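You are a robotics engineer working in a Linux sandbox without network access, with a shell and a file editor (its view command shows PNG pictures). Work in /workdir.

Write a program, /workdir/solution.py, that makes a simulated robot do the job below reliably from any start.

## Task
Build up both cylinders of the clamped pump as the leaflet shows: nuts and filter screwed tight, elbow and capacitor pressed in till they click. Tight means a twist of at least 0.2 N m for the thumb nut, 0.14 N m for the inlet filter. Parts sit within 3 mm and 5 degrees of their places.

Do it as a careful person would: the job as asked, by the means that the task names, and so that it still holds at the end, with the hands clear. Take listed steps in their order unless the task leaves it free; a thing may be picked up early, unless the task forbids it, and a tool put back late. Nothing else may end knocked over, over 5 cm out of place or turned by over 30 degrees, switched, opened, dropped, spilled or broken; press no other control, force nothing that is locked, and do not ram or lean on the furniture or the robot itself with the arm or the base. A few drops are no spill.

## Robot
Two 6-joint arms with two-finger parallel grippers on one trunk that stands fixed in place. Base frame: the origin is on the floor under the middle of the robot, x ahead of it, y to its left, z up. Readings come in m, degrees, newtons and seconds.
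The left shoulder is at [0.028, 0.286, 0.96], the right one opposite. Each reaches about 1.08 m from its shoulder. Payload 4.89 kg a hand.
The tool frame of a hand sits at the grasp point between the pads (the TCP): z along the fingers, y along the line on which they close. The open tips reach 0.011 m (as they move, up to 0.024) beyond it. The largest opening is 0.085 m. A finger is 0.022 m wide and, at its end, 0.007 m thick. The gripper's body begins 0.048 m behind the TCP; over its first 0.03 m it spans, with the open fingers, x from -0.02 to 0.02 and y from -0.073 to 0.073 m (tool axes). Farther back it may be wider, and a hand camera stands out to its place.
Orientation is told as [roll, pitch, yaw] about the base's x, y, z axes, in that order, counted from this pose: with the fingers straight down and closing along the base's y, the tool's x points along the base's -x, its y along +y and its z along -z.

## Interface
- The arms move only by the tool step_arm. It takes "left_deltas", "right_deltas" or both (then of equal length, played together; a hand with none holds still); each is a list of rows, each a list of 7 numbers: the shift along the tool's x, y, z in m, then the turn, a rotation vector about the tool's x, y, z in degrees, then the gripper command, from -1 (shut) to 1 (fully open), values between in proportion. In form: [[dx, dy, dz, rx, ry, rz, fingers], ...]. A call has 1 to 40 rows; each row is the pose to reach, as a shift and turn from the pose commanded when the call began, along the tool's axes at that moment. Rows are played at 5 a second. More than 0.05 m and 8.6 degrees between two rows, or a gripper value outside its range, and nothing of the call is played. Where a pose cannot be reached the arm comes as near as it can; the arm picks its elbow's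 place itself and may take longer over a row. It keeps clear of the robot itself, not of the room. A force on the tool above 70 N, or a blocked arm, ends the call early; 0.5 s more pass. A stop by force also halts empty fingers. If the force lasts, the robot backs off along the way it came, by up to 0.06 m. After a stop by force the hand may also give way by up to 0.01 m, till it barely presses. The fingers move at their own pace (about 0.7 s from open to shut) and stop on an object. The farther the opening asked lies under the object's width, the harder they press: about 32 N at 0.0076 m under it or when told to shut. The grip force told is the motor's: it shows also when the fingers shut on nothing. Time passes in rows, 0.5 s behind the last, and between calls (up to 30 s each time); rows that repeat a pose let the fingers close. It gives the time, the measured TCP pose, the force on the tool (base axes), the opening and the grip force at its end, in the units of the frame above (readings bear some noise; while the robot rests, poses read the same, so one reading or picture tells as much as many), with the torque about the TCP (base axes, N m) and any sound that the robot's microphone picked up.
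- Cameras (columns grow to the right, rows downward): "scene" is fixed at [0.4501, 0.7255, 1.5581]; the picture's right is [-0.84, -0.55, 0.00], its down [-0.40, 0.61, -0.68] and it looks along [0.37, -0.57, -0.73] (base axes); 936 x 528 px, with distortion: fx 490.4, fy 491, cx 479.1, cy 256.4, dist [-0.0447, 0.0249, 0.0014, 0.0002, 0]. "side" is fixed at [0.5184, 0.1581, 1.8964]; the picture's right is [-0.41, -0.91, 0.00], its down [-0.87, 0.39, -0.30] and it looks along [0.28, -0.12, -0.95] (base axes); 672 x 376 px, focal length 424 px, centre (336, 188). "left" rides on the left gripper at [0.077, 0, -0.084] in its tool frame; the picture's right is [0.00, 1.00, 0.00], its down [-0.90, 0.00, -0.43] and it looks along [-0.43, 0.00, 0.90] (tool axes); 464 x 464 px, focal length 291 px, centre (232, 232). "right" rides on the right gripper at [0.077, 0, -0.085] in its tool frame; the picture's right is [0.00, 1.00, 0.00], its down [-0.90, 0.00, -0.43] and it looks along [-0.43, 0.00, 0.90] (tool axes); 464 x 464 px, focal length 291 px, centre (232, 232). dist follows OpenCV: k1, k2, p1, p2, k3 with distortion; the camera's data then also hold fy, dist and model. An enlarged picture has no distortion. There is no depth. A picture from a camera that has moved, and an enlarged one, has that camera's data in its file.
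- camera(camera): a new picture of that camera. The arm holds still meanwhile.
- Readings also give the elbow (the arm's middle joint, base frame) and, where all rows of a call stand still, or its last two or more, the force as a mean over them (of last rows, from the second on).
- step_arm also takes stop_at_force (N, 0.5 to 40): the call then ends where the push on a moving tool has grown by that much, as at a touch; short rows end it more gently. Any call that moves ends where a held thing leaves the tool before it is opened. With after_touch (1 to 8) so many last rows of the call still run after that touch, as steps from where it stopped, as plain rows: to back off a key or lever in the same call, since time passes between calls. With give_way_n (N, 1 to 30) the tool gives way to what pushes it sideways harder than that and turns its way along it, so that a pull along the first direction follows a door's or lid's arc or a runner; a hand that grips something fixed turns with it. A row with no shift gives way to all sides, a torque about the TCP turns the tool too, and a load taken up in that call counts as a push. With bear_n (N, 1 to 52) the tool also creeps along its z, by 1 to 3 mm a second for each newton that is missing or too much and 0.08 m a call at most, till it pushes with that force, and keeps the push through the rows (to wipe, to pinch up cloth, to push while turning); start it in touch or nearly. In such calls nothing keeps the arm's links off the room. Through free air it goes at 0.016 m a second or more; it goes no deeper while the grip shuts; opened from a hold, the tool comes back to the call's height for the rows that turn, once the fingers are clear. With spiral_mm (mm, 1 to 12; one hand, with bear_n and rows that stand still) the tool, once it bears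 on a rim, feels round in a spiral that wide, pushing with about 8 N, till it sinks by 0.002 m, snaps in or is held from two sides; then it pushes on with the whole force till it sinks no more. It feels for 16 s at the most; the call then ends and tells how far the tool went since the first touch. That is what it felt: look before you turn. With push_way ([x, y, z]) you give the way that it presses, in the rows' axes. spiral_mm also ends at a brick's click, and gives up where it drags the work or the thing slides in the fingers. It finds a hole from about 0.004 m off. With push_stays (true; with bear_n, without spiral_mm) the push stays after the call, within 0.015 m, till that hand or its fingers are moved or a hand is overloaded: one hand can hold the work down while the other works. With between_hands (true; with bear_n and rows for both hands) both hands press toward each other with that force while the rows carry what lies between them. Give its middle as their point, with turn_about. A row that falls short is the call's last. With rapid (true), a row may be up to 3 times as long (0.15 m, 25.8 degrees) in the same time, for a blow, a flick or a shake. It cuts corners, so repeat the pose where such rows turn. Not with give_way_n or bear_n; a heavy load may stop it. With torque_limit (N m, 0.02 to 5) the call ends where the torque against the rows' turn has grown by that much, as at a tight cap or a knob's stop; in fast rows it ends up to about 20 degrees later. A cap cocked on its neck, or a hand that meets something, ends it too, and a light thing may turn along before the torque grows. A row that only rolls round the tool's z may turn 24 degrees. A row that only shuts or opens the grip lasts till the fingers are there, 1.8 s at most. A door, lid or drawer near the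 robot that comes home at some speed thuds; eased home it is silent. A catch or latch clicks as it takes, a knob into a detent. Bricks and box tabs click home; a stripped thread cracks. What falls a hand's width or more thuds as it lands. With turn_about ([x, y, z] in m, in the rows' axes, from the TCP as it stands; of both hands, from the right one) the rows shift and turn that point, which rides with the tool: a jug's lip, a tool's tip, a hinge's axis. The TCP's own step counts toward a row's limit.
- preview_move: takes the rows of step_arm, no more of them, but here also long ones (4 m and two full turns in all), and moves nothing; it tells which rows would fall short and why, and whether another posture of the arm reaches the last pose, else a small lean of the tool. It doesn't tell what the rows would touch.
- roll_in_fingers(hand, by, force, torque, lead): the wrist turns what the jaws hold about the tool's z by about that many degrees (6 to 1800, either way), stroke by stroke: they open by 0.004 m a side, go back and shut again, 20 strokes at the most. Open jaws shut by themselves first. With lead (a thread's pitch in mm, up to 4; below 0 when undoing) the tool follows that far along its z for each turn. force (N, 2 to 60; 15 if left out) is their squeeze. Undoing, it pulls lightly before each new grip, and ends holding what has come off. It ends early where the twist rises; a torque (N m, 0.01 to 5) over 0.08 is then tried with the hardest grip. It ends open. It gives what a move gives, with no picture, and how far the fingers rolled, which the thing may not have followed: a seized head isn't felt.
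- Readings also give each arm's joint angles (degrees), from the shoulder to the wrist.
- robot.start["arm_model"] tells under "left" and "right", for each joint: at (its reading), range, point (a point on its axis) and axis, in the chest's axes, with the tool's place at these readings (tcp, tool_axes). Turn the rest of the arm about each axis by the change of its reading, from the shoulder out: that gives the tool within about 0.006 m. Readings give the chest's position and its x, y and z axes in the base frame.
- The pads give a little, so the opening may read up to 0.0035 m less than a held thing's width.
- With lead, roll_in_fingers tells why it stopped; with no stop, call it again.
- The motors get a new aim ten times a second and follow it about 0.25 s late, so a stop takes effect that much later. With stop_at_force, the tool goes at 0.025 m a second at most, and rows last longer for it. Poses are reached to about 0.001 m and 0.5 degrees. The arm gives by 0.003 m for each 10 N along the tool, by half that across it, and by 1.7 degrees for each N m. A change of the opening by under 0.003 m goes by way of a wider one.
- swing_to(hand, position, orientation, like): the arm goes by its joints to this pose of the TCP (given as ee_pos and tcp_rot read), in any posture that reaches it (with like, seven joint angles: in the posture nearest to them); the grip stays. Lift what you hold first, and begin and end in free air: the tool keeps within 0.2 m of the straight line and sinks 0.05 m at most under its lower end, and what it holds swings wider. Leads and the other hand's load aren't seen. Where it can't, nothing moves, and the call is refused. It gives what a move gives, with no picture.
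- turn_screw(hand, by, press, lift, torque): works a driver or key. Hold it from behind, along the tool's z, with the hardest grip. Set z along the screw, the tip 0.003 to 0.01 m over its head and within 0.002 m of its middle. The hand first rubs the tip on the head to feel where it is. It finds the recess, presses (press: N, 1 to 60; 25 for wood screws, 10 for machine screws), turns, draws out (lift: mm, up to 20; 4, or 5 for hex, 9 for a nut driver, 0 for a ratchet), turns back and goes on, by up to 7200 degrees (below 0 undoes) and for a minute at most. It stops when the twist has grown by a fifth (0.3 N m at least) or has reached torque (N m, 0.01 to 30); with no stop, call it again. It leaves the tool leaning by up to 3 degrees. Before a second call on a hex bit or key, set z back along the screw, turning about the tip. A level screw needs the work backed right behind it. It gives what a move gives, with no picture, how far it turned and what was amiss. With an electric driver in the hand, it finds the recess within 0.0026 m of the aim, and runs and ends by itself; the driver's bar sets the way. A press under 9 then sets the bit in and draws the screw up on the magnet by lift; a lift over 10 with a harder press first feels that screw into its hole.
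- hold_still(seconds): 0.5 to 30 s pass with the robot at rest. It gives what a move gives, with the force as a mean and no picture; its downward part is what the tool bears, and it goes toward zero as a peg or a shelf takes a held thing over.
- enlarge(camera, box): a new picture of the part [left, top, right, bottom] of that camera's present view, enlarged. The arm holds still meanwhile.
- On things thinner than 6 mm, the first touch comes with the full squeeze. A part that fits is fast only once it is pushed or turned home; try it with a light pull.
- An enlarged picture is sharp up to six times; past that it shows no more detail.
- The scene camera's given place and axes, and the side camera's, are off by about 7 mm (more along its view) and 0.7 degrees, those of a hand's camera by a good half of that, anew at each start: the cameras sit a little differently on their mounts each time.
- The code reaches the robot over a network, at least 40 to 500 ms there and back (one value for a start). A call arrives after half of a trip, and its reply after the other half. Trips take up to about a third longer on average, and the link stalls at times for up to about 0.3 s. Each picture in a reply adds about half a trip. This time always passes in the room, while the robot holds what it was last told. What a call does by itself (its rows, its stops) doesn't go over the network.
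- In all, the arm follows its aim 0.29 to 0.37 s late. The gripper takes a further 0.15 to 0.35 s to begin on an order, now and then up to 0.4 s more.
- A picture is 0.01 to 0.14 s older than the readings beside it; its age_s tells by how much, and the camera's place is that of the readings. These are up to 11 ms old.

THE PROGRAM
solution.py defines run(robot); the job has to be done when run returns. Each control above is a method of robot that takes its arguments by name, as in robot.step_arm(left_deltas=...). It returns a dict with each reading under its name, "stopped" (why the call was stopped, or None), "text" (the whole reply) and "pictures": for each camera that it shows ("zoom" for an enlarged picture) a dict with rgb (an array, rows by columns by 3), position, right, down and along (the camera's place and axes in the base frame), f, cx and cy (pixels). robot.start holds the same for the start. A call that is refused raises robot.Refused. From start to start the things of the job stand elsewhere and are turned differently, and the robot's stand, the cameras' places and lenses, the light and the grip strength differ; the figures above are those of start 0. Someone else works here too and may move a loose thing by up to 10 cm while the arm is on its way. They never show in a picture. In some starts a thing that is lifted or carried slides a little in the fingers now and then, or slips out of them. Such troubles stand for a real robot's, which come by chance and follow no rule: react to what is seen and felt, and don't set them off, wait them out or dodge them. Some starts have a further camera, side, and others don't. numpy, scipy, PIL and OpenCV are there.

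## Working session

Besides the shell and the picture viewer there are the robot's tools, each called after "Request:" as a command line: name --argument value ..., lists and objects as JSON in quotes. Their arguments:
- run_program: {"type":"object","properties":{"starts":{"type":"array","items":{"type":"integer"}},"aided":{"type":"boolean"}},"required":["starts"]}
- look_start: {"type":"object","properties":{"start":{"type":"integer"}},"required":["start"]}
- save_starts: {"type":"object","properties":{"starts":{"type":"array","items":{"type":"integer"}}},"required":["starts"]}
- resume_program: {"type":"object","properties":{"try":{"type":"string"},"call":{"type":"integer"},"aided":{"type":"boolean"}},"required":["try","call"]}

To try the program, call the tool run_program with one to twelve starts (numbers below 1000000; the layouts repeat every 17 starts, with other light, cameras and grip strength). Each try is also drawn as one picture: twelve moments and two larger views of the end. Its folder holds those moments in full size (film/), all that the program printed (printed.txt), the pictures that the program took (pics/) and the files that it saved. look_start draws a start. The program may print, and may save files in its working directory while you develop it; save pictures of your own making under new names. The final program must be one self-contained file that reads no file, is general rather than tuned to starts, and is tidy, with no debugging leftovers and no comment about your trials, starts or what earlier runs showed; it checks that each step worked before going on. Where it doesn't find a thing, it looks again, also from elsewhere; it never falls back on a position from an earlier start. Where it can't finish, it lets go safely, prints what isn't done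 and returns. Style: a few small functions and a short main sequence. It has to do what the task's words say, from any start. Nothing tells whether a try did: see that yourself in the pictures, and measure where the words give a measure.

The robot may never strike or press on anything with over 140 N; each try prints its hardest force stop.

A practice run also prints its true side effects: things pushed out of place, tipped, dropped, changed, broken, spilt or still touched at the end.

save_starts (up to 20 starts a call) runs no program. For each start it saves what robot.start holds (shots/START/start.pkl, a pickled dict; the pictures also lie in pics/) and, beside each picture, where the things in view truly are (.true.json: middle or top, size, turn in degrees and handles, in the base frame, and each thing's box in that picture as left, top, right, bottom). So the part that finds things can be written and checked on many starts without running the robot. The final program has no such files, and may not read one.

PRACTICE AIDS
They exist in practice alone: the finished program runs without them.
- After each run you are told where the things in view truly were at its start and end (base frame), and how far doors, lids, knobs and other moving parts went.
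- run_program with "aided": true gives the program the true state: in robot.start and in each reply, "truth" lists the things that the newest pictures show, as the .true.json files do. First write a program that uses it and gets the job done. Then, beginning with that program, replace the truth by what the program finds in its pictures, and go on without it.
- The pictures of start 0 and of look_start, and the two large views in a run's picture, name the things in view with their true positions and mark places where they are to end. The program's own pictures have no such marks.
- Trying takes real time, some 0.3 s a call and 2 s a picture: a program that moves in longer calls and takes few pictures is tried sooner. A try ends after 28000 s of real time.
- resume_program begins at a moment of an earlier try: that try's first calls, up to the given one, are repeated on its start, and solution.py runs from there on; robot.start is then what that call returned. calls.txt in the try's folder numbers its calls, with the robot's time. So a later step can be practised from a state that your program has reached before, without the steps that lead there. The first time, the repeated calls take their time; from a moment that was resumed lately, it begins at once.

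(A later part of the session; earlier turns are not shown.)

```bash
cd /workdir && cat src/e_bench.py src/f_survey.py
```

```text
# ---------------------------------------------------------------- the bench

USUAL_BENCH = 0.72          # only where the search for the pump begins
PISTON = 151 * MM
CYLINDER = LEFT * MM
LEVEL = 0.3                 # at this height over the bench a hand clears everything on it


@dataclass(eq=False)
class Part:
    name: str
    frame: np.ndarray
    grade: float
    fitted: bool = False
    failed: tuple = ()          # tool poses at which a grip on it did not work


def size_of(name):
    width, length, height = KINDS[name].size
    return max(np.hypot(width, length * (KINDS[name].turns > 0)), height) / 2 * MM


def middle_of(name, frame):
    return carry(frame, UP * KINDS[name].size[2] / 2 * MM)


def lowest(name, frame):
    return carry(frame, np.vstack(KINDS[name].body))[:, 2].min()


def resting(name, place, turn, yaw=0):
    """The pose of a part that lies on a place, turned from upright and then about the vertical."""
    frame = pose(place) @ spun(yaw) @ pose(turn=turn)
    return raised(frame, place[2] - lowest(name, frame))


def solid(frame, width, length, height, round_=False, step=5):
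    """Points on the skin of a box or cylinder (sizes in mm)."""
    x, y, z = np.meshgrid(*(np.linspace(low, 1, int(size / step) + 2) for low, size in ((-1, width), (-1, length), (0, height))))
    outward = np.maximum(abs(x), abs(y))
    scale = outward / (np.hypot(x, y) + 1e-9) if round_ else 1
    points = np.stack([x * scale * width / 2, y * scale * length / 2, z * height], axis=-1)
    return carry(frame, points[(outward == 1) | (z % 1 == 0)] * MM)


def part_solid(name, frame, step=5):
    return solid(frame, *KINDS[name].size, KINDS[name].turns == 0, step)


def pump_solid(pump):
    pieces = [(-18, 0, 164, 248, 12, False), (0, 0, 130, 160, 32, False), (0, 0, 92, 216, 100, False), (-68, 0, 38, 38, 73, True)]
    for y in (LEFT, RIGHT):
        pieces += [(0, y, 86, 56, 122, False), (0, y, 42, 42, 151, True), (34, y, 6, 6, 197, True), (-34, y, 6, 6, 197, True)]
    return np.vstack([solid(pump @ pose((x * MM, y * MM, 0)), *sizes) for x, y, *sizes in pieces])


def gap(tree, balls):
    """How near these balls come to the points of a tree."""
    return np.min(tree.query(balls[:, :3], distance_upper_bound=0.08)[0] - balls[:, 3])


class Bench:
    """What is known of the room, and the arms that work in it."""

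    def __init__(self, robot):
        self.robot = robot
        self.arms = [Arm(robot, "left"), Arm(robot, "right")]
        self.busy = list(self.arms)
        self.pump = None
        self.parts = []
        self.scenery = self.bare = np.zeros((0, 3))

    @property
    def top(self):
        return USUAL_BENCH if self.pump is None else self.pump[2, 3]

    def park(self, but=None):
        for arm in [arm for arm in self.busy if arm is not but]:
            self.busy.remove(arm)
            self.hop(arm, pose(arm.base + (0.42, 0.2 * arm.side, 0.14)) @ DOWN)

    def travel(self, arm, goal):
        """Takes an arm to a pose over everything on the bench, with the other arm out of the way."""
        self.park(but=arm)
        self.busy = [arm]
        self.hop(arm, goal)

    def hop(self, arm, goal):
        ways = [self.above(arm, end) for end in (arm.aim, goal) if end[2, 3] < self.top + LEVEL]
        arm.go(*ways, goal)

    def above(self, arm, tool):
        return arm.drawn_in(raised(tool, self.top + LEVEL - tool[2, 3]))

    def loose(self, name):
        """The best sightings of a kind, as many as are not yet on the pump."""
        same = [part for part in self.parts if part.name == name]
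        return sorted((part for part in same if not part.fitted),
                      key=lambda part: -part.grade)[:KINDS[name].count - sum(part.fitted for part in same)]

    def known(self):
        return [part for part in self.parts if part.fitted] + [part for name in KINDS for part in self.loose(name)]

    def obstacles(self, but=None):
        return np.vstack([self.scenery] + [part_solid(part.name, part.frame) for part in self.known() if part is not but])

    def nearer_arm(self, frame):
        return min(self.arms, key=lambda arm: apart(pose(arm.base), frame))

    def look_at(self, point, distance, half, unlike=()):
        """A view of a place, as steep as can be, past what is in the way, and from another side than these views."""
        things, options = cKDTree(self.obstacles()), []
        for arm, slant, bearing in product(self.arms, range(0, 61, 5), range(-180, 180, 45)):
            sight = arm.sight(point, slant, bearing)
            hidden = things.query(point - np.outer(np.arange(0.03, 0.25, 0.01), sight), distance_upper_bound=0.015)[0].min()
            alike = sum(sight @ unit(point - view.camera[:3, 3]) > 0.87 for view in unlike)
            cost = slant + abs(bearing) / 50 + 12 * (arm not in self.busy) + 40 * max(0, 1 - hidden / 0.015) + 99 * alike
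            options += [(cost, arm, sight)] * (slant > 0 or bearing == 0)
        for _, arm, sight in sorted(options, key=lambda option: option[0]):
            for more, spin in product((0, 0.07), (0, 50, -50, 100, -100, 150, -150)):
                tool = arm.facing(point, sight, distance + more, spin)
                balls = np.vstack(arm.balls(tool, WIDEST))
                if arm.reaches(tool) and gap(things, balls) > 0.03 and balls[:, 2].min() > self.top + 0.08:
                    self.travel(arm, tool)
                    return arm.look(point, half)
        raise Trouble("a place is out of sight")

    def on_pump(self, x, y, z=0.0):
        return carry(self.pump, (x, y, z))


def orange_places(pictures):
    """The middles of the largest orange patches at bench height, where the pump's base may be."""
    grid = np.stack(np.meshgrid(np.arange(0.1, 1.3, 0.01), np.arange(-1.1, 1.1, 0.01), USUAL_BENCH), -1)[:, :, 0]
    votes = np.zeros(grid.shape[:2])
    for picture in pictures.values():
        view = View(picture, camera_of(picture))
        hue, saturation, _ = cv2.split(cv2.cvtColor(view.colours(grid) / 255, cv2.COLOR_RGB2HSV))
        votes += view.shows(grid) & (abs(hue - 22) < 9) & (saturation > 0.4)
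    votes = ndimage.gaussian_filter(np.minimum(votes, 1.5), 8)
    peaks = (votes == ndimage.maximum_filter(votes, 25)) & (votes > 0.02)
    return grid[peaks][np.argsort(-votes[peaks])]


def piston_pair(view, centre, half):
    """The middles of both pistons, the left one as seen from the robot first, or None."""
    found = [fit([(view, PISTON_EDGES[0])], frame, (0.01, 0.01, 0.0001, 0.01, 0.01, 0.01), MM)[0][:3, 3]
             for mark, frame in sightings(view, PISTON_EDGES, pose(centre), half, 0, 4, rise=2 * MM) if mark > 0.4]
    for a in found:
        for b in found:
            if abs(np.linalg.norm(a - b) - 2 * CYLINDER) < 0.012 and np.cross(a, a - b)[2] > 0:
                return a, b
    return None


def pump_frame(left, right):
    return pose((left + right) / 2 - PISTON * UP) @ spun(np.degrees(np.arctan2(right[0] - left[0], left[1] - right[1])))


def find_pump(bench):
    views = []
    for distance, place in product((0.33, 0.4), orange_places(bench.robot.start["pictures"])[:3]):
        views.append(bench.look_at(place + PISTON * UP, distance, 0.145, unlike=views))
        for rise in (0, 0.025, -0.025, 0.05, -0.05):
            pair = piston_pair(views[-1], place + (PISTON + rise) * UP, 0.15)
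            if pair:
                bench.pump = pump_frame(*pair)
                return
    raise Trouble("the pump was not found")


def feel_height(bench):
    """Touches a piston with the finger tips, which tells the pump's height better than a picture does."""
    arm = bench.nearer_arm(bench.pump)
    tool = bench.pump @ pose((0, arm.side * CYLINDER, PISTON + tip_reach(0))) @ DOWN
    arm.opening = 0
    bench.travel(arm, raised(tool, 0.07))
    arm.settle(raised(tool, 0.02), 2 * MM)
    if not arm.move(raised(tool, -0.02), stride=0.001, stop_at_force=3):
        raise Trouble("the piston was not felt")
    note("touch", (arm.now - tool)[:3, 3] * 1e3)
    bench.pump = raised(bench.pump, (arm.now - tool)[2, 3] - 0.2 * MM)
    arm.go(raised(tool, 0.07))
    arm.opening = WIDEST


CALIBRATION_VIEWS = [(-110, 0.24, 0, 0), (-45, 0.26, 30, 0), (0, 0.33, 0, 0.13), (0, 0.33, 0, -0.13), (45, 0.24, 15, 0),
                     (120, 0.24, 0, 0), (80, 0.3, 25, 0), (0, 0.33, 15, 0.1), (0, 0.33, 15, -0.1), (-80, 0.33, 20, 0)]


def calibrate(bench, arm):
    """Looks at the pistons from several sides, and solves for the camera's mount. Gives the pump's pose."""
    centre, seen = bench.on_pump(0, 0, PISTON), []
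    pistons = np.array([[0, CYLINDER, PISTON], [0, -CYLINDER, PISTON]])

    def solved(guess):
        return arm.mount @ pose(guess[:3], guess[3:6]), bench.pump @ pose((*guess[6:8], 0), (0, 0, guess[8]))

    def misses(guess):
        mount, pump = solved(guess)
        sideways = [np.cross(carry(np.linalg.solve(tool @ mount, pump), pistons), rays) for tool, rays in seen]
        return np.r_[np.ravel(sideways) / MM, guess[:3] / 0.05, guess[3:6] / 5]

    for spin, distance, least_slant, aside in CALIBRATION_VIEWS:
        tools = (arm.facing(centre, arm.sight(centre, slant), distance + more, spin) @ pose((0, aside, 0))
                 for more in (0, 0.08, 0.16, 0.24) for slant in range(least_slant, 61, 5))
        tool = next(filter(arm.reaches, tools), None)
        if tool is None:
            continue
        bench.travel(arm, tool)
        view = arm.look(centre, 0.11)
        keep(view, 'calibrate', tool=arm.now, hand=arm.name, pump=bench.pump, mount=arm.mount)
        pair = piston_pair(view, centre, 0.11)
        if pair:
            seen.append((arm.now, unit(carry(np.linalg.inv(view.camera), pair))))
        if len(seen) >= 6:
            result = least_squares(misses, np.zeros(9), loss="soft_l1", f_scale=0.2, x_scale="jac")
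            note("calibrate", arm.name, len(seen), "rms", result.fun.std(), "max", abs(result.fun).max(), result.x * [1e3, 1e3, 1e3, 1, 1, 1, 1e3, 1e3, 1])
            if abs(result.fun).max() < 0.6 or len(seen) > 7:
                arm.mount, pump = solved(result.x)
                return pump
    raise Trouble(f"the {arm.name} camera could not be calibrated")


# ---------------------------------------------------------------- finding the parts and what is in the way

STATIONS = [(-0.1, 0.42), (-0.1, 0.14), (0.18, 0.42), (0.18, 0.14), (0.18, -0.14), (0.18, -0.42), (-0.1, -0.42), (-0.1, -0.14)]
MORE_STATIONS = [(0.06, -0.28), (0.3, -0.26), (0.26, 0), (0.06, 0.28), (0.04, 0.56), (-0.22, 0.28), (-0.22, 0),
                 (-0.22, -0.28), (0.04, -0.56), (0.3, -0.52)]
CELL = 3 * MM
SURE = 0.74         # the grade of a sighting that needs no second look


def sights_of(name, frame, *views):
    return [(view, edge) for view in views for edge in edges_of(name, frame, view)]


def find_near(view, name, frame, turns=0):
    """The pose of a part that lies about as in this one, or None."""
    found = sightings(view, edges_of(name, frame, view), frame, size_of(name) + 0.015, turns, 3, rise=0.3 * MM)
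    note("find", name, *[(round(mark, 2), ((at - frame)[:3, 3] * 1e3).round(1).tolist(), round(between(frame, at)[5], 1)) for mark, at in found[:2]])
    return found[0][1] if found and found[0][0] > 0.45 else None


def still_there(view, name, frame):
    """The pose of a part that is seen just where it is thought to be, or None."""
    found, seen = fit(sights_of(name, frame, view), frame, (2 * MM, 2 * MM, 0.3 * MM, 0.3, 0.3, 2), 3 * MM)
    note("still", seen.round(2), (between(frame, found) * [1e3, 1e3, 1e3, 1, 1, 1]).round(1))
    return found if seen.mean() > 0.45 and seen[:2].min() > 0.2 and close_to(found, frame, 2.8, 4) else None


def take_stock(bench, centre):
    """Looks at a place on the bench and notes the parts that stand there."""
    view = bench.look_at(centre, 0.47, 0.21)
    keep(view, "survey", centre=centre, pump=bench.pump)
    for name, kind in KINDS.items():
        for mark, frame in sightings(view, kind.top, pose(centre + kind.perch * MM * UP), 0.24, kind.turns, kind.count + 4):
            rivals = [part for part in bench.parts if apart(part.frame, frame) < 0.018]
            if mark > 0.44 and all(part.grade < mark for part in rivals):
                bench.parts = [part for part in bench.parts if part not in rivals] + [Part(name, frame, mark)]
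    return view


def all_found(bench):
    """Takes a closer look at each doubtful sighting, and tells whether every part is accounted for."""
    while doubtful := [part for part in bench.known() if part.grade < SURE]:
        part = doubtful[0]
        view = bench.look_at(middle_of(part.name, part.frame), 0.3, size_of(part.name) + 0.03)
        keep(view, "doubt " + part.name, name=part.name, frame=part.frame, found=[])
        part.frame, part.grade = find_near(view, part.name, part.frame, KINDS[part.name].turns), SURE
        if part.frame is None:
            bench.parts.remove(part)
    return len(bench.known()) == len(LEAFLET)


def survey(bench):
    """Looks the bench over, and from further places as long as a part is missing."""
    bench.scenery = pump_solid(bench.pump)
    views = [take_stock(bench, bench.on_pump(x, y)) for x, y in STATIONS]
    for x, y in MORE_STATIONS:
        if all_found(bench):
            break
        views.append(take_stock(bench, bench.on_pump(x, y)))
    bench.parts = bench.known()
    chart(bench, views)


def chart(bench, views):
    """Tells the bare green bench from what stands on it besides the parts: low trays, and the leaning leaflet."""
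    local = np.stack(np.meshgrid(np.arange(-0.35, 0.5, CELL), np.arange(-0.7, 0.7, CELL), 0.0), axis=-1)[:, :, 0]
    grid = carry(bench.pump, local)
    green, other = np.zeros((2,) + grid.shape[:2], bool)
    for view in views:
        hue, saturation, _ = cv2.split(cv2.cvtColor(view.colours(grid) / 255, cv2.COLOR_RGB2HSV))
        parts = np.zeros(view.rgb.shape[:2], np.uint8)
        for part in bench.known():
            cv2.fillConvexPoly(parts, cv2.convexHull(view.pixels(part_solid(part.name, part.frame)).astype(np.int32)), 1)
        parts = cv2.remap(cv2.dilate(parts, np.ones((9, 9))), view.pixels(grid).astype(np.float32), None, cv2.INTER_NEAREST)
        shown, is_green = view.shows(grid), (abs(hue - 140) < 45) & (saturation > 0.2)
        green |= shown & is_green
        other |= shown & ~is_green & (parts == 0)
    covered = ndimage.binary_opening(other & ~green, iterations=2)
    wide = ndimage.distance_transform_edt(ndimage.distance_transform_edt(~green) * CELL < 0.075) * CELL < 0.11
    behind = local[covered & wide & (local[..., 0] > 0.2)]
    leaflet = []
    for y in np.unique(behind[:, 1]):
        front = behind[behind[:, 1] == y, 0].min()
        if front < np.percentile(behind[:, 0], 2) + 0.04:
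            leaflet += [(front + 0.55 * z, y, z) for z in np.arange(0, 0.27, 0.006)]
    low = local[covered & ~(wide & (local[..., 0] < -0.1))] + 12 * MM * UP
    bench.scenery = np.vstack([bench.scenery, carry(bench.pump, np.vstack([low, *leaflet]))])
    bench.bare = grid[ndimage.distance_transform_edt(green) * CELL > 0.05]


# ---------------------------------------------------------------- finding a part that has fallen or was moved

ON_BENCH, LEVEL_PLAY, FREE = (0.01, 0.01, 1e-5, 0.01, 0.01, 10), (0.01, 0.01, 0.01, 0.01, 0.01, 10), (0.01, 0.01, 0.01, 10, 10, 10)


def odds(bench, name, frame):
    """What speaks for or against a pose: parts mostly stay upright, and lie neither in the bench nor in one another."""
    middle = middle_of(name, frame)
    taken = any(np.all(abs(carry(np.linalg.inv(part.frame), middle) / MM - UP * KINDS[part.name].size[2] / 2)
                       < np.array(KINDS[part.name].size) / 2 + (6 if part.name == name else -2)) for part in bench.known())
    return 0.06 * (tilt_of(frame) < 45) - taken - max(0, bench.top - lowest(name, frame) - 0.002) * 100


def judged(bench, name, views, start, play, reach=3 * MM):
    """A part's pose fitted to views, as (mark, pose). The less play it needs, the likelier it is."""
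    frame, seen = fit(sights_of(name, start, *views), start, play, reach)
    return (2 * seen.mean() + seen.min()) / 3 + odds(bench, name, frame) + {ON_BENCH: 0.06, LEVEL_PLAY: 0.0, FREE: -0.06}[play], frame


def guesses(bench, name, view, places, half):
    """The poses in which a part may lie near these places, as (mark, pose), the likeliest first."""
    kind, found = KINDS[name], []
    for place, turn in product(places, [UPRIGHT, *kind.lies]):
        frame = resting(name, place, turn)
        starts, cell = search(view, edges_of(name, frame, view)[:2], frame, half, kind.turns if turn in (UPRIGHT, OVER) else 360, 4)
        found += [((score + judged(bench, name, [view], start, FREE, 2 * cell)[0]) / 2, start) for score, start in starts]
    return sorted(found, key=lambda guess: -guess[0])


def recognise(bench, name, views, places, half):
    """The pose of a part that fits two views best, as (mark, pose)."""
    found = [(0, None)]
    for view in views:
        for _, guess in guesses(bench, name, view, places, half)[:4]:
            middle = middle_of(name, guess)
            down, *others = (pose(view.cast(middle, middle[2] + rise) - middle) @ guess
                             for rise in (bench.top - lowest(name, guess), *np.arange(-0.012, 0.013, 0.006)))
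            level = max((judged(bench, name, views, start, LEVEL_PLAY) for start in others), key=lambda fitted: fitted[0])
            about = pose(middle_of(name, level[1]))
            tipped = [about @ pose(turn=turn) @ np.linalg.inv(about) @ level[1]
                      for turn in ((0, 0, 0), (25, 0, 0), (-25, 0, 0), (0, 25, 0), (0, -25, 0))]
            found += [level, judged(bench, name, views, down, ON_BENCH)]
            found += [judged(bench, name, views, start, FREE, 5 * MM) for start in tipped]
    return max(found, key=lambda fitted: fitted[0])


def examine(bench, name, frame):
    """Looks closely, from two sides, at where a part seems to be. Gives (mark, pose)."""
    middle, half, views = middle_of(name, frame), size_of(name) + 0.035, []
    for _ in range(2):
        views.append(bench.look_at(middle, 0.27, half, unlike=views))
        keep(views[-1], "examine " + name, name=name, frame=frame, truth=bench.robot.truth)
    places = [np.r_[middle[:2], max(lowest(name, frame) + rise, bench.top)] for rise in (-0.008, 0.008)]
    mark, found = recognise(bench, name, views, places, half)
    note("examine", name, mark, *([found[:3, 3], "tilt", tilt_of(found), "low", lowest(name, found) - bench.top, near_truth(bench.robot.truth, name, found)] if mark else []))
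    return mark, found


def suspects(bench, name, place):
    """Looks the bench and the pump over, from a place outward. Gives the poses in which a part seems to lie,
    each with the number of looks so far."""
    rounds = [(np.r_[place[:2], bench.top], 0.32, 0.14, (0, 0.018)),
              (bench.on_pump(0, 0, 0.14), 0.32, 0.13, (-0.105, -0.07, -0.04, -0.015, 0.02, 0.055))]
    rounds += [(bench.on_pump(x, y), 0.47, 0.21, (0, 0.018)) for x, y in STATIONS + MORE_STATIONS]
    rounds.sort(key=lambda each: np.linalg.norm((each[0] - place)[:2]))
    views, given = [], []
    for count, (centre, distance, half, rises) in enumerate(rounds[:3] + rounds):
        views.append(bench.look_at(centre, distance, half, unlike=views[count - 3:count - 2] if 2 < count < 6 else ()))
        keep(views[-1], "track " + name, name=name, centre=centre, half=half, rises=rises, truth=bench.robot.truth)
        for mark, guess in guesses(bench, name, views[-1], [centre + rise * UP for rise in rises], 1.15 * half)[:3]:
            note("guess", name, mark, guess[:3, 3], "tilt", tilt_of(guess))
            if mark > 0.4 and all(np.linalg.norm(middle_of(name, guess) - other) > 0.02 for other in given):
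                given.append(middle_of(name, guess))
                yield count, guess
        yield count, None


def track_down(bench, name, frame):
    """The pose of a part that was last known to be in this one. The longer the search, the less sure it has to be."""
    best = (0, None)
    for looks, guess in chain([(-2, frame)], suspects(bench, name, frame[:3, 3])):
        if guess is not None:
            best = max(best, examine(bench, name, guess), key=lambda found: found[0])
        if best[0] > max(0.72 - 0.03 * looks, 0.6):
            return best[1]
    raise Trouble(f"the {name} was not found")
```

```bash
cd /workdir && cat src/g_plan.py
```

```text
# ---------------------------------------------------------------- choosing a grip

SPARE = 0.008       # the open fingers stand this much wider than the part
OVER_STUDS = 0.213


@dataclass
class Hold:
    tool: np.ndarray        # the tool's pose in the part's frame
    width: float
    cost: float = 0.0


@dataclass
class Plan:
    cost: float = np.inf
    part: Part = None
    arm: Arm = None
    hold: Hold = None
    start: np.ndarray = None    # the part's pose as the fingers close on it
    end: np.ndarray = None      # the part's pose where it is let go
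    seat: Seat = None
    stop: bool = False          # whether it only goes as far as a stop on the bench


def cheapest(plans):
    return min(plans, key=lambda plan: plan.cost, default=Plan())


def likenesses(name, frame):
    return [frame @ spun(yaw) for yaw in range(0, 360, KINDS[name].turns or 15)]


def by_attitude(frames):
    """Groups poses by the one of their six axis directions that points up most."""
    groups = {}
    for frame in frames:
        axis = np.argmax(abs(frame[2, :3]))
        groups.setdefault(tuple(np.eye(3)[axis] * np.sign(frame[2, axis])), []).append(frame)
    return groups.items()


def holds(name, ups, tilts):
    """The ways to grip a part that keep the tips off what it rests on, with each of these directions up.
    A hand that leans reaches farther, and can set upright what lies on its side."""
    kind = KINDS[name]
    for grip, side, tilt in product(kind.grips, (90, -90)[:1 + (kind.turns == 360)], tilts):
        tool = pose(turn=grip.turn) @ spun(side) @ DOWN @ pose(turn=(0, tilt, 0))
        across, closing, ahead = tool[:3, :3].T
        if np.max(ups @ ahead) > 0.01 or any(up[2] <= 0 and abs(up @ closing) > 0.1 for up in ups):
            continue
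        middle = np.array([0, grip.y, grip.tips + 6])
        shift = np.zeros(3)
        for up in np.array(ups):
            way = unit(up - up @ closing * closing)
            depth = 6 if up[2] > 0 else middle @ up - (np.vstack(kind.body) @ up).min() / MM - 1.5
            shift += way * max(0, 11 * abs(across @ way) - 6 * ahead @ way - shift @ way - depth)
        tool[:3, 3] = (middle + shift + 6 * ahead) * MM - tip_reach(grip.width * MM) * ahead
        yield Hold(tool, grip.width * MM, grip.cost)


def backed(tool, distance):
    """The tool, drawn back from between its pads, as nearly upward as that goes."""
    upright = tool[2, 1]
    return pose(distance * unit(UP - upright * tool[:3, 1] - 0.15 * abs(upright) * tool[:3, 2])) @ tool


def hover(arm, tool):
    return arm.drawn_in(raised(backed(tool, 0.035), 0.055))


def lean_cost(tool):
    return (180 - tilt_of(tool)) ** 2 / 800


class Room:
    """Everything that a hand has to keep clear of while it handles one part."""

    def __init__(self, bench, part, more=()):
        self.bench, self.part = bench, part
        self.underfoot = (8 - min(KINDS[part.name].grips[0].tips, 2)) * MM
        self.things = cKDTree(np.vstack([bench.obstacles(but=part), *more]))

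    def risk(self, arm, hold, tools):
        """What speaks against taking the open hand through these poses."""
        fingers, body = map(np.vstack, zip(*(arm.balls(tool, hold.width + SPARE) for tool in tools)))
        fingers[:, 2] += self.underfoot
        fingers, body = (min(gap(self.things, balls), np.min(balls[:, 2] - balls[:, 3]) - self.bench.top + spare)
                         for balls, spare in ((fingers, 0.003), (body, 0.005)))
        if min(body, fingers) < -0.003:
            return np.inf
        failed = sum(np.linalg.norm(between(tool, tools[-1]) * [1e3, 1e3, 1e3, 1, 1, 1]) < 12 for tool in self.part.failed)
        closeness = 4 * max(0, 1 - fingers / 0.008) ** 2 + 8 * max(0, 1 - body / 0.02) ** 2
        return closeness + 3 * failed + lean_cost(tools[-1]) + abs(arm.roll(tools[-1])) / 300

    def safest(self, arm, hold, frames, lift=0.02):
        """Of these poses of the part, the one that is safest to come to with this hold, as (risk, pose)."""
        options = [(self.risk(arm, hold, [frame @ hold.tool]), k) for k, frame in enumerate(frames)
                   if arm.reaches(raised(frame @ hold.tool, lift))]
        best = (np.inf, None)
        for least, k in sorted(options):
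            if least >= best[0]:
                break
            tool = frames[k] @ hold.tool
            stations = [self.bench.above(arm, hover(arm, tool)), hover(arm, tool), backed(tool, 0.035), tool]
            risk = self.risk(arm, hold, [at for a, b in zip(stations, stations[1:]) for at in arm.path(a, b, 0.03)])
            best = (risk, frames[k]) if risk < best[0] else best
        return best

    def plan(self, ends, lift=0.02, straight=False):
        """The safest way to bring the part to one of these poses. Where the wrist cannot turn far enough,
        the fingers may come a little askew, and turn the part as they close. A thin part off its perch
        is pinched with the corners of the tips, since their flat ends would ride over it."""
        bench, part, kind, options = self.bench, self.part, KINDS[self.part.name], []
        flat = kind.thin and (abs(part.frame[2, 3] - bench.top - kind.perch * MM) > 0.002 or tilt_of(part.frame) > 3)
        tilts = [0] if straight else [tilt for tilt in np.arange(-180, 180, 7.5) if tilt or not flat]
        skews = [0] if kind.perch or straight else [0, 9, -9]
        for (up, starts), (end_up, stops) in product(by_attitude(likenesses(part.name, part.frame)), by_attitude(ends)):
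            for hold in holds(part.name, (up, end_up), tilts):
                leans = sum(min(lean_cost(frame @ hold.tool) for frame in frames[::4]) for frames in (starts, stops))
                for arm, skew in product(bench.arms, skews):
                    cost = hold.cost + 0.3 * (arm not in bench.busy) + apart(part.frame, stops[0]) + abs(skew) / 3
                    options.append((cost + 0.9 * leans, Plan(cost, part, arm, hold), skew, starts, stops))
        best = Plan()
        for least, plan, skew, starts, stops in sorted(options, key=lambda option: option[0]):
            if least >= best.cost:
                break
            risk, start = self.safest(plan.arm, plan.hold, [turned(frame, skew) for frame in starts])
            if plan.cost + risk < best.cost:
                more, end = self.safest(plan.arm, plan.hold, stops, lift)
                best = cheapest([best, replace(plan, cost=plan.cost + risk + more, start=start, end=end)])
        return best

    def route(self, arm, held, goal, margin):
        """The straight way to a tool pose with the part in the hand, lifted just enough to pass over everything:
        a part that slips then does not fall far."""
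        start, goal = (raised(tool, self.bench.top - tool[2, 3]) for tool in (arm.aim, goal))
        tools, heights, points = [start] + arm.path(start, goal, 0.02), [], self.things.data
        for tool in tools:
            load = part_solid(self.part.name, tool @ held, step=12)
            balls = np.vstack([*arm.balls(raised(tool, 0.1), arm.gap), np.c_[load + 0.1 * UP, np.zeros(len(load))]])
            near = points[cKDTree(balls[:, :2]).query(points[:, :2])[0] < 0.045 + margin]
            spare = (balls[:, 3:] + margin) ** 2 - cdist(balls[:, :2], near[:, :2], "sqeuclidean")
            lifts = np.where(spare > 0, near[:, 2] + np.sqrt(abs(spare)) - balls[:, 2:3], -1)
            heights.append(0.1 + lifts.max(initial=self.bench.top + 0.028 + margin - np.min(balls[:, 2] - balls[:, 3])))
        heights = ndimage.maximum_filter1d(heights, 5)
        heights = np.minimum(np.maximum.accumulate(heights), np.maximum.accumulate(heights[::-1])[::-1])
        return [arm.drawn_in(raised(tool, height)) for tool, height in zip(tools, heights)]


def free_spots(bench, part, arm):
    """A few bare places on the bench, far from other things, that this arm reaches well."""
    others = [part_solid(other.name, other.frame) for other in bench.known() if other is not part] + [pump_solid(bench.pump)]
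    spots = bench.bare[::7]
    crowding = np.maximum(0, 0.11 - cKDTree(np.vstack(others)[:, :2]).query(spots[:, :2])[0])
    stretch = np.maximum(0, np.linalg.norm((spots - arm.base)[:, :2], axis=1) - 0.8)
    way = np.linalg.norm(spots - part.frame[:3, 3], axis=1)
    costs = 20 * crowding + 50 * stretch + way + 9 * (way < 0.04)
    for _ in range(4):
        spot = spots[np.argmin(costs)]
        costs[np.linalg.norm(spots - spot, axis=1) < 0.08] += 9
        yield spot


def stops_for(bench, part, seat):
    """Poses on the bench from which a part is easy to put on, as (cost, poses): standing, turned about as it
    has to go on, or lying with its top toward the arm."""
    kind, end = KINDS[part.name], bench.pump @ seat.frame
    arm = bench.nearer_arm(end)
    spots = list(free_spots(bench, part, arm))
    yaws = [yaw_of(like) + more for like in likenesses(part.name, end) for more in (-50, 0, 50)] if kind.turns else range(0, 360, 20)
    lying = [resting(part.name, spot, turn, yaw) for spot, turn, yaw in product(spots, kind.lies, range(0, 360, 30))]
    return [(4, [pose(spot) @ spun(yaw) for spot in spots for yaw in yaws]),
            (14, [frame for frame in lying if frame[:2, 2] @ unit((arm.base - frame[:3, 3])[:2]) > 0.05])]


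def to_bench(bench, part, seat):
    room, best = Room(bench, part), Plan()
    for cost, stops in stops_for(bench, part, seat):
        if cost < best.cost:
            plan = room.plan(stops)
            best = cheapest([best, replace(plan, cost=plan.cost + cost, seat=seat, stop=True)])
    return best


def to_seat(bench, part, seat):
    ends = likenesses(seat.name, bench.pump @ seat.frame)
    return replace(Room(bench, part).plan(ends, OVER_STUDS - seat.z * MM, straight=seat.twist > 0), seat=seat)


def choose(bench, seat):
    """The safest way to bring a part to its seat, if need be by a stop on the bench. One that lies by the seat goes first."""
    parts = bench.loose(seat.name)
    parts = [part for part in parts if close_to(pose(part.frame[:3, 3]), pose((bench.pump @ seat.frame)[:3, 3]), 60, 1)] or parts
    plan = cheapest(to_seat(bench, part, seat) for part in parts)
    if plan.cost > 4.5:
        plan = cheapest([plan] + [to_bench(bench, part, seat) for part in parts])
    if plan.cost == np.inf:
        raise Trouble(f"no {seat.name} can be got at")
    return plan


def walled_in(bench):
    """The loose parts that will be much harder to get at once the pump has grown, with their seats, the easiest first."""
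    found = []
    for part in bench.known():
        if apart(part.frame, bench.pump) < 0.3:
            turn = max(k for k, seat in enumerate(LEAFLET) if seat.name == part.name)
            built = [part_solid(seat.name, bench.pump @ seat.frame) for seat in LEAFLET[:turn]]
            now, then = (Room(bench, part, more).plan(likenesses(part.name, part.frame)).cost for more in ((), built))
            if then > max(now + 2, 5):
                found.append((now, part, LEAFLET[turn]))
    return [move[1:] for move in sorted(found, key=lambda move: move[0])]
```

```bash
cd /workdir && cat src/h_hands.py src/z_dev.py src/x_run.py build.sh exp/drops.py
```

```text
# ---------------------------------------------------------------- picking up and putting on

FIRM, SLID = (MM, 0.4 * MM, 0.2 * MM, 0.3, 1, 0.3), (MM, 0.4 * MM, 2 * MM, 0.3, 4, 0.3)      # a part's play in the fingers


def lies_as(name, frame, goal, shift, turn):
    """Whether a part lies as in this pose, or in one that looks the same."""
    step = KINDS[name].turns or 1
    return close_to(frame @ spun(step * round(yaw_of(np.linalg.solve(frame, goal)) / step)), goal, shift, turn)


def seen_in_hand(view, name, tool, held):
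    """How a part lies in the fingers, where its weight can slide it down the pads and turn it on them.
    Gives the share of its edges that show, and its pose in the tool's frame."""
    before, pads, bar = tool @ held, tool @ pose(UP * 0.013), UP * KINDS[name].bar * MM

    def tried(start, play):
        frame, seen = fit(sights_of(name, start, view), start, play, 3 * MM, axes=tool)
        change = between(pads, frame @ np.linalg.solve(before, pads))
        slide = pads[:3, :3] @ change[:3] / MM
        doubt = 0.025 * np.linalg.norm([*slide[:2], max(slide[2], -0.3 * slide[2])]) + 0.003 * np.linalg.norm(change[3:])
        return (2 * seen.mean() + seen.min()) / 3 - doubt, seen.mean(), frame

    def likeliest(starts, play):
        return max((tried(start, play) for start in starts), key=lambda each: each[0])

    if bar.any():
        before = likeliest([before @ pose(bar, (0, roll, 0)) @ pose(-bar) for roll in range(-16, 17, 2)], FIRM)[2]
    found = firm = tried(before, FIRM)
    if firm[1] < 0.5 or not close_to(before, firm[2], 1.2, 2):
        slid = likeliest((raised(pads @ pose((way * turn / 10 * MM, 0, 0), (0, turn, 0)) @ np.linalg.solve(pads, before), -drop * MM)
                          for way, drop, turn in product((-1, 0, 1), (0, 4, 8), range(-60, 61, 12))), SLID)
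        found = slid if slid[0] > firm[0] + 0.05 else firm
    return found[1], np.linalg.solve(tool, found[2])


class Job:
    """One part's way from where it lies to where a plan takes it."""

    def __init__(self, bench, plan):
        self.bench, self.plan, self.room = bench, plan, Room(bench, plan.part)
        self.arm, self.part, self.name, self.seat = plan.arm, plan.part, plan.part.name, plan.seat
        self.end = plan.end
        self.held = np.linalg.inv(plan.hold.tool)       # the part's pose in the tool's frame
        self.lifted = False
        self.fast = not (plan.seat.click or plan.seat.twist)

    def look(self, frame):
        return self.arm.look(middle_of(self.name, frame), size_of(self.name) + 0.015)

    def tool(self, height):
        """The tool's pose with the part so many mm over the end of its way."""
        return raised(self.end, height * MM) @ np.linalg.inv(self.held)

    def height(self):
        note("at", (between(self.end, self.arm.now @ self.held) * [1e3, 1e3, 1e3, 1, 1, 1]).round(1), self.arm.force, self.arm.sounds)
        return (self.arm.now - self.tool(0))[2, 3] / MM

    def tips(self, tool):
        """The height of the lowest corner of the finger tips."""
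        width = self.plan.hold.width
        return carry(tool, list(product((-0.011, 0.011), (-width / 2, width / 2), [tip_reach(width)])))[:, 2].min()

    def feel_grip(self):
        if abs(self.arm.gap - self.plan.hold.width) > 0.0023 or "left the tool" in (self.arm.reply["stopped"] or ""):
            raise Trouble(f"the fingers have no hold on the {self.name}")

    def guarded(self, goal, stride, force):
        """A move with the part in the hand that ends at a touch. Tells whether there was one."""
        stopped = self.arm.move(goal, stride=stride, stop_at_force=force)
        self.feel_grip()
        return stopped is not None

    def reach(self):
        """Brings the open fingers round the part, with two looks on the way. Gives its pose as they close on it."""
        arm, hold, known = self.arm, self.plan.hold, self.part.frame
        arm.opening = hold.width + SPARE
        self.part.failed += (self.plan.start @ hold.tool,)
        self.bench.travel(arm, hover(arm, self.plan.start @ hold.tool))
        view = self.look(known)
        frame = find_near(view, self.name, known)
        if frame is None:
            frame = still_there(view, self.name, known)
        keep(view, "spot " + self.name, name=self.name, frame=known, found=[(0, frame)] * (frame is not None), truth=arm.robot.truth, tool=arm.now)
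        if frame is None or not close_to(known, frame, 8, 8):
            raise Trouble(f"the {self.name} is not where it was")
        self.part.frame, start = frame, frame @ np.linalg.solve(known, self.plan.start)
        tool = start @ hold.tool
        depth = part_solid(self.name, frame)[:, 2].max() - self.tips(tool)
        arm.settle(backed(tool, depth + 0.01), 1.2 * MM)
        view = self.look(frame)
        seen = shares(sights_of(self.name, frame, view), frame, 2 * MM)
        keep(view, "near " + self.name, name=self.name, frame=frame, found=[(seen.mean(), frame)], truth=arm.robot.truth, tool=arm.now)
        note("near", seen.round(2))
        if seen.mean() < 0.3:
            raise Trouble(f"the {self.name} is no longer under the hand")
        if not arm.move(tool, stride=0.003, stop_at_force=5):
            arm.settle(tool, 0.7 * MM)
        elif (arm.now - tool)[2, 3] > max((depth - 0.009) * (tilt_of(frame) < 45), 0.0055):
            raise Trouble(f"the hand met something on its way to the {self.name}")
        return start

    def pick(self):
        """Closes the fingers on the part. A thin one is held gently, so that it does not spring away,
        and where the tips have met what it lies on, they bear on that as they close."""
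        arm, thin, frame = self.arm, KINDS[self.name].thin, self.reach()
        opening = self.plan.hold.width - 0.004 if thin else 0
        if thin and arm.reply["stopped"]:
            arm.bear_down(12, 3)
            arm.opening = opening
            arm.bear_down(12, 7)
        else:
            arm.grip(opening)
        self.feel_grip()
        self.held[(0, 2), 3] = np.linalg.solve(arm.now, frame)[(0, 2), 3]
        if self.seat.twist and any(lies_as(self.name, frame, self.bench.pump @ seat.frame, 7, 10) for seat in LEAFLET if seat.twist):
            self.unscrew()

    def lift(self, margin):
        """Lifts the part clear of what it rests on. Gives the rest of its way."""
        arm, self.lifted = self.arm, True
        way = self.room.route(arm, self.held, self.tool(0), margin)
        rise = [arm.drawn_in(raised(arm.aim, height)) for height in np.linspace(0, (way[0] - arm.aim)[2, 3], 5)[1:]]
        if arm.move(*rise, stride=0.006, stop_at_force=12):
            raise Trouble(f"the {self.name} did not come up with the hand")
        return way

    def turn_toward(self, ends):
        """Chooses among these ends by how the part now lies in the fingers. Tells whether one can be reached."""
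        _, end = self.room.safest(self.arm, replace(self.plan.hold, tool=np.linalg.inv(self.held)), ends)
        self.end = self.end if end is None else end
        return end is not None

    def see_grip(self):
        """Sees how the part lies in the fingers. Tells whether it has kept its place in them."""
        self.feel_grip()
        view, before = self.look(self.arm.now @ self.held), self.held
        share, held = seen_in_hand(view, self.name, self.arm.now, before)
        keep(view, "hand " + self.name, name=self.name, frame=self.arm.now @ before, found=[(share, self.arm.now @ held)], tool=self.arm.now, truth=self.arm.robot.truth)
        note("in hand", self.name, share, (between(before, held) * [1e3, 1e3, 1e3, 1, 1, 1]).round(1), near_truth(self.arm.robot.truth, self.name, self.arm.now @ held))
        if share < 0.33:
            raise Trouble(f"the {self.name} lies askew in the fingers")
        self.held = held
        if self.seat.twist and not self.plan.stop and (abs(held[0, 3]) > 1.8 * MM or tilt_of(held) < 176):
            raise Trouble(f"the {self.name} is off the hand's axis")
        if close_to(before, held, 3, 3):
            return True
        if not self.turn_toward(likenesses(self.name, self.end)):
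            raise Trouble(f"the {self.name} has slid too far in the fingers")
        return False

    def bring(self):
        """Carries the part over the end of its way, and follows how it slides in the fingers."""
        self.lift(0.015)
        self.see_grip()
        for _ in range(3):
            self.arm.go(*self.room.route(self.arm, self.held, self.tool(0), 0.015), stride=0.02)
            if self.see_grip():
                return
        raise Trouble(f"the {self.name} keeps sliding in the fingers")

    def put_on(self):
        arm, seat = self.arm, self.seat
        free = max(0.7 - (self.tips(self.tool(0)) - self.end[2, 3]) / MM, 0)    # tips that reach under a thin part let it fall this far
        arm.settle(self.tool(self.height()), 1.5 * MM)
        if self.guarded(self.tool(seat.entry + 2.5), 0.005, 6):
            raise Trouble(f"the {self.name} met something over its seat")
        arm.settle(self.tool(seat.entry + 2.5), 0.4 * MM)
        self.height()
        arm.sounds = []
        if not self.guarded(self.tool(seat.entry - 4), 0.001, 3):
            self.guarded(self.tool(free or -2), 0.002, 4)
        if self.height() > free + 1.5 or seat.click and "snap" not in arm.sounds:
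            arm.bear_down(10, 3, spiral_mm=3)
            self.feel_grip()
        if seat.click:
            self.press()
        elif seat.twist:
            self.screw()
        elif self.height() > free + 3.2:
            keep(self.look(self.end), "blocked " + self.name, name=self.name, frame=self.end, found=[], truth=arm.robot.truth)
            raise Trouble(f"the {self.name} did not go down")

    def press(self):
        for force in (12, 20, 28):
            if "snap" not in self.arm.sounds and self.height() < 5:
                self.guarded(raised(self.arm.aim, -0.012), 0.001, force)
        self.fast = "snap" in self.arm.sounds
        self.height()
        if not self.fast:
            raise Trouble(f"the {self.name} did not click")

    def screw(self):
        if self.height() > self.seat.entry + 0.5:
            raise Trouble(f"the {self.name} did not find its thread")
        self.lifted, turns = False, 0
        for _ in range(9):
            more, twist = self.arm.twist(by=1800, lead=self.seat.pitch, torque=1.4 * self.seat.twist)
            turns += more
            note("turns", turns, twist, self.height())
            if twist > 1.1 * self.seat.twist:
                self.fast = turns * self.seat.pitch > 2.5
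                return

    def unscrew(self):
        for _ in range(4):
            self.arm.twist(by=-1800, lead=-self.seat.pitch, torque=0.6)
            if self.arm.reply["stopped"]:
                break
        self.arm.grip(0)
        self.feel_grip()

    def set_down(self):
        """Lowers what the fingers hold till it rests on something."""
        for height, stride in ((0.003, 0.002), (-0.004, 0.0007)):
            drop = self.bench.top + height - lowest(self.name, self.arm.now @ self.held)
            if self.arm.move(raised(self.arm.aim, drop), stride=stride, stop_at_force=2.5):
                break

    def let_go(self):
        arm = self.arm
        if arm.opening < self.plan.hold.width + 0.002:
            arm.grip(max(arm.gap, self.plan.hold.width) + SPARE)
        tool = arm.aim
        arm.move(backed(tool, 0.035), stride=0.007)
        arm.go(hover(arm, tool))

    def do(self):
        self.pick()
        self.bring()
        self.part.failed = ()
        if self.plan.stop:
            self.set_down()
        else:
            try:
                self.put_on()
            except Trouble as trouble:
                note("TROUBLE once", trouble)
                self.bring()
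                self.put_on()
        self.part.frame = self.end
        self.let_go()

    def back_out(self):
        """Leaves the hand empty and in free air. What it still holds it lowers onto a bare place."""
        if self.lifted and self.arm.holds_something():
            with suppress(Trouble):
                if any(self.turn_toward(stops) for _, stops in stops_for(self.bench, self.part, self.seat)):
                    self.arm.go(*self.lift(0.04), stride=0.02)
        if self.lifted and self.arm.holds_something():
            self.set_down()
            frame = self.arm.now @ self.held
            self.part.frame = raised(frame, max(0, self.bench.top - lowest(self.name, frame)))
        elif self.lifted:
            self.part.frame = pose((*self.arm.now[:2, 3], self.bench.top))
        self.let_go()

    def follow_up(self):
        """Sees whether the part is where it was left, and else searches for it."""
        bench, part = self.bench, self.part
        view = self.look(part.frame)
        keep(view, "done " + self.name, name=self.name, frame=part.frame, found=[(0, part.frame)], truth=self.arm.robot.truth, seat=not self.plan.stop)
        note("done", near_truth(self.arm.robot.truth, self.name, part.frame))
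        if still_there(view, self.name, part.frame) is None:
            bench.parts.remove(part)
            part.frame = track_down(bench, self.name, part.frame)
            bench.parts.append(part)
        part.fitted = self.fast and lies_as(self.name, part.frame, bench.pump @ self.seat.frame, 3, 5)


def attempt(bench, plan):
    """Carries out a plan, and tells whether the part is on its seat after that."""
    note("PLAN", plan.part.name, plan.arm.name, round(plan.cost, 1), "STOP" if plan.stop else "seat", "lean", round(180 - tilt_of(plan.start @ plan.hold.tool)), round(180 - tilt_of(plan.end @ plan.hold.tool)), plan.start[:3, 3].round(3), "tilt", round(tilt_of(plan.start)), round(tilt_of(plan.end)), plan.arm.reply["clock"])
    job = Job(bench, plan)
    try:
        job.do()
    except Trouble as trouble:
        print(f"trying again: {trouble}")
        note("TROUBLE", trouble)
        scene(bench)
        job.back_out()
    job.follow_up()
    return plan.part.fitted


def build(bench, seat):
    if not bench.loose(seat.name):
        bench.parts.append(Part(seat.name, track_down(bench, seat.name, bench.pump), SURE))
    if not any(attempt(bench, choose(bench, seat)) for _ in range(8)):
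        raise Trouble(f"the {seat.name} did not go on")


import pickle, os, time
_K = [0]
_LOG = open("log.txt", "a")
def _fmt(a):
    return " ".join(str(np.round(x, 4).tolist()) if isinstance(x, (np.ndarray, float)) else str(x) for x in a)
def note(*a):
    _LOG.write("# " + _fmt(a) + "\n"); _LOG.flush()
def keep(view, tag, **more):
    _K[0] += 1
    os.makedirs("views", exist_ok=True)
    ok, png = cv2.imencode(".png", view.rgb)
    note("view", _K[0], tag)
    pickle.dump(dict(png=png, camera=view.camera, f=view.focal, middle=view.middle, tag=tag, **more), open("views/%03d_%s.pkl" % (_K[0], tag.replace(" ", "_")), "wb"))
class Logged:
    def __init__(self, robot):
        self._r, self.start, self.Refused, self._n = robot, robot.start, robot.Refused, 0
        self.truth = robot.start.get("truth")
    def __getattr__(self, name):
        def call(**given):
            reply = getattr(self._r, name)(**given)
            self._n += 1
            self.truth = reply.get("truth", self.truth)
            short = {k: (f"{len(v)} rows, last {np.round(v[-1], 4).tolist()}" if k.endswith("deltas") else v) for k, v in given.items()}
            hand = given.get("hand") or given.get("camera") or next((k[:-7] for k in given if k.endswith("deltas")), "left")
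            other = "right" if hand == "left" else "left"
            lines = [l for l in reply["text"].split("\n") if l.strip() and not l.startswith((other + "_", "chest", hand + "_elbow", "truth"))]
            _LOG.write(f"[{self._n}] {name} {short}\n" + ("" if name == "enlarge" else "    " + " | ".join(l.replace(hand + "_", "") for l in lines)[:1200] + "\n")); _LOG.flush()
            return reply
        return call
def near_truth(truth, name, frame):
    things = (truth.get("things", []) if isinstance(truth, dict) else truth) or []
    mid = carry(frame, UP * {"plate": 9.5, "keeper": 3.5}.get(name, KINDS[name].size[2] / 2) * MM)
    near = [t for t in things if name.split()[-1] == t["name"].split()[-1]]
    if not near:
        return ""
    t = min(near, key=lambda t: np.linalg.norm(t["centre"] - mid))
    return f"TRUE {((t['centre'] - mid) * 1e3).round().astype(int).tolist()} t{t['tilt']}"
def scene(bench):
    p = bench.robot.camera(camera="scene")["pictures"]["scene"]
    keep(View(p, camera_of(p)), "trouble", truth=bench.robot.truth)
def snapshot(bench, done):
    arms = [{k: v for k, v in vars(a).items() if k not in ("robot", "reply")} for a in bench.arms]
    rest = {k: v for k, v in vars(bench).items() if k not in ("robot", "arms", "busy", "parts")}
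    state = dict(arms=arms, rest=rest, busy=[bench.arms.index(a) for a in bench.busy], parts=[vars(p) for p in bench.parts], done=done, n=bench.robot._n)
    pickle.dump(state, open(f"state_{done:02d}_{bench.robot._n}.pkl", "wb"))
def restore(robot, path):
    state = pickle.load(open(path, "rb"))
    bench = Bench.__new__(Bench)
    vars(bench).update(state["rest"], robot=robot, arms=[], parts=[Part(**p) for p in state["parts"]])
    for a in state["arms"]:
        arm = Arm.__new__(Arm)
        vars(arm).update(a, robot=robot)
        arm.read(robot.start)
        arm.aim = arm.now
        bench.arms.append(arm)
    bench.busy = [bench.arms[k] for k in state["busy"]]
    robot._n = state["n"]
    return bench, state["done"]
def prepare(bench):
    """Finds the pump and the parts, and moves aside those that the growing pump would wall in."""
    find_pump(bench)
    feel_height(bench)
    nearer = bench.nearer_arm(bench.pump)
    bench.pump = {arm: calibrate(bench, arm) for arm in sorted(bench.arms, key=lambda arm: arm is not nearer)}[nearer]
    note("pump", bench.pump[:3, 3], yaw_of(bench.pump))
    survey(bench)
    note("known", len(bench.known()))
    snapshot(bench, 99)
    for part, seat in walled_in(bench):
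        plan = to_bench(bench, part, seat)
        if plan.part:
            attempt(bench, plan)


def run(robot):
    robot = Logged(robot)
    bench, done = restore(robot, RESUME) if RESUME else (Bench(robot), 0)
    try:
        if not RESUME:
            prepare(bench)
        for seat in LEAFLET[done:UNTIL]:
            snapshot(bench, done)
            build(bench, seat)
            done += 1
    except (Trouble, robot.Refused) as trouble:
        print(f"{trouble}; not put on: {', '.join(seat.name for seat in LEAFLET[done:])}")
        note("GAVE UP", trouble)
    with suppress(Trouble, robot.Refused):
        bench.park()
    note("END", done, bench.arms[0].reply["clock"], bench.arms[1].reply["clock"])
#!/bin/bash
# usage: [X=experiment.py] build.sh [run step [until]]
cd /workdir
R=None; [ -n "$1" ] && [ "$1" != - ] && R="'$(ls /workdir/runs/$1/state_$(printf %02d $2)_*.pkl)'"
( cat src/[a-w]_*.py src/z_dev.py; echo "RESUME, UNTIL = $R, ${3:-None}"; cat src/x_run.py $X ) > solution.py
python -c "import ast;ast.parse(open('solution.py').read())" && wc -l solution.py && echo $R


_bring = Job.bring
DROP = {}


def bring(self):
    share = DROP.pop(self.name, None)
    if share is None or self.plan.stop:
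        return _bring(self)
    self.lift(0.015)
    self.see_grip()
    way = self.room.route(self.arm, self.held, self.tool(0), 0.015)
    cut = max(1, min(len(way), int(share * len(way))))
    self.arm.go(*way[:cut], stride=0.02)
    note("DROP", self.name, share, self.arm.now[:3, 3], "over pump" if apart(self.arm.now, self.bench.pump) < 0.12 else "")
    self.arm.opening = self.plan.hold.width + 0.006
    self.arm.move(*way[cut - 1:cut + 2], stride=0.02)
    self.arm.grip(0)
    self.feel_grip()


Job.bring = bring


def run(robot):
    rng = np.random.default_rng(int(abs(sum(robot.start["left_joint angles"]) + robot.start["pictures"]["scene"]["position"][0]) * 1e4))
    robot = Logged(robot)
    bench, done = restore(robot, RESUME) if RESUME else (Bench(robot), 0)
    if not RESUME:
        prepare(bench)
    for seat in LEAFLET[done:UNTIL]:
        snapshot(bench, done)
        if rng.random() < {"capacitor": 0.9, "elbow": 0.9, "filter": 0.9, "pipe": 0.9, "nut": 0.4, "sleeve": 0.5}.get(seat.name, 0.3):
            DROP[seat.name] = rng.uniform(0.3, 1.0)
        try:
            build(bench, seat)
        except (Trouble, robot.Refused) as trouble:
            note("GAVE UP", trouble)
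            if seat.name in ("sleeve", "plate", "inlet head", "outlet head"):
                break
        done += 1
    with suppress(Trouble, robot.Refused):
        bench.park()
    note("END", done, bench.arms[0].reply["clock"], bench.arms[1].reply["clock"])
```

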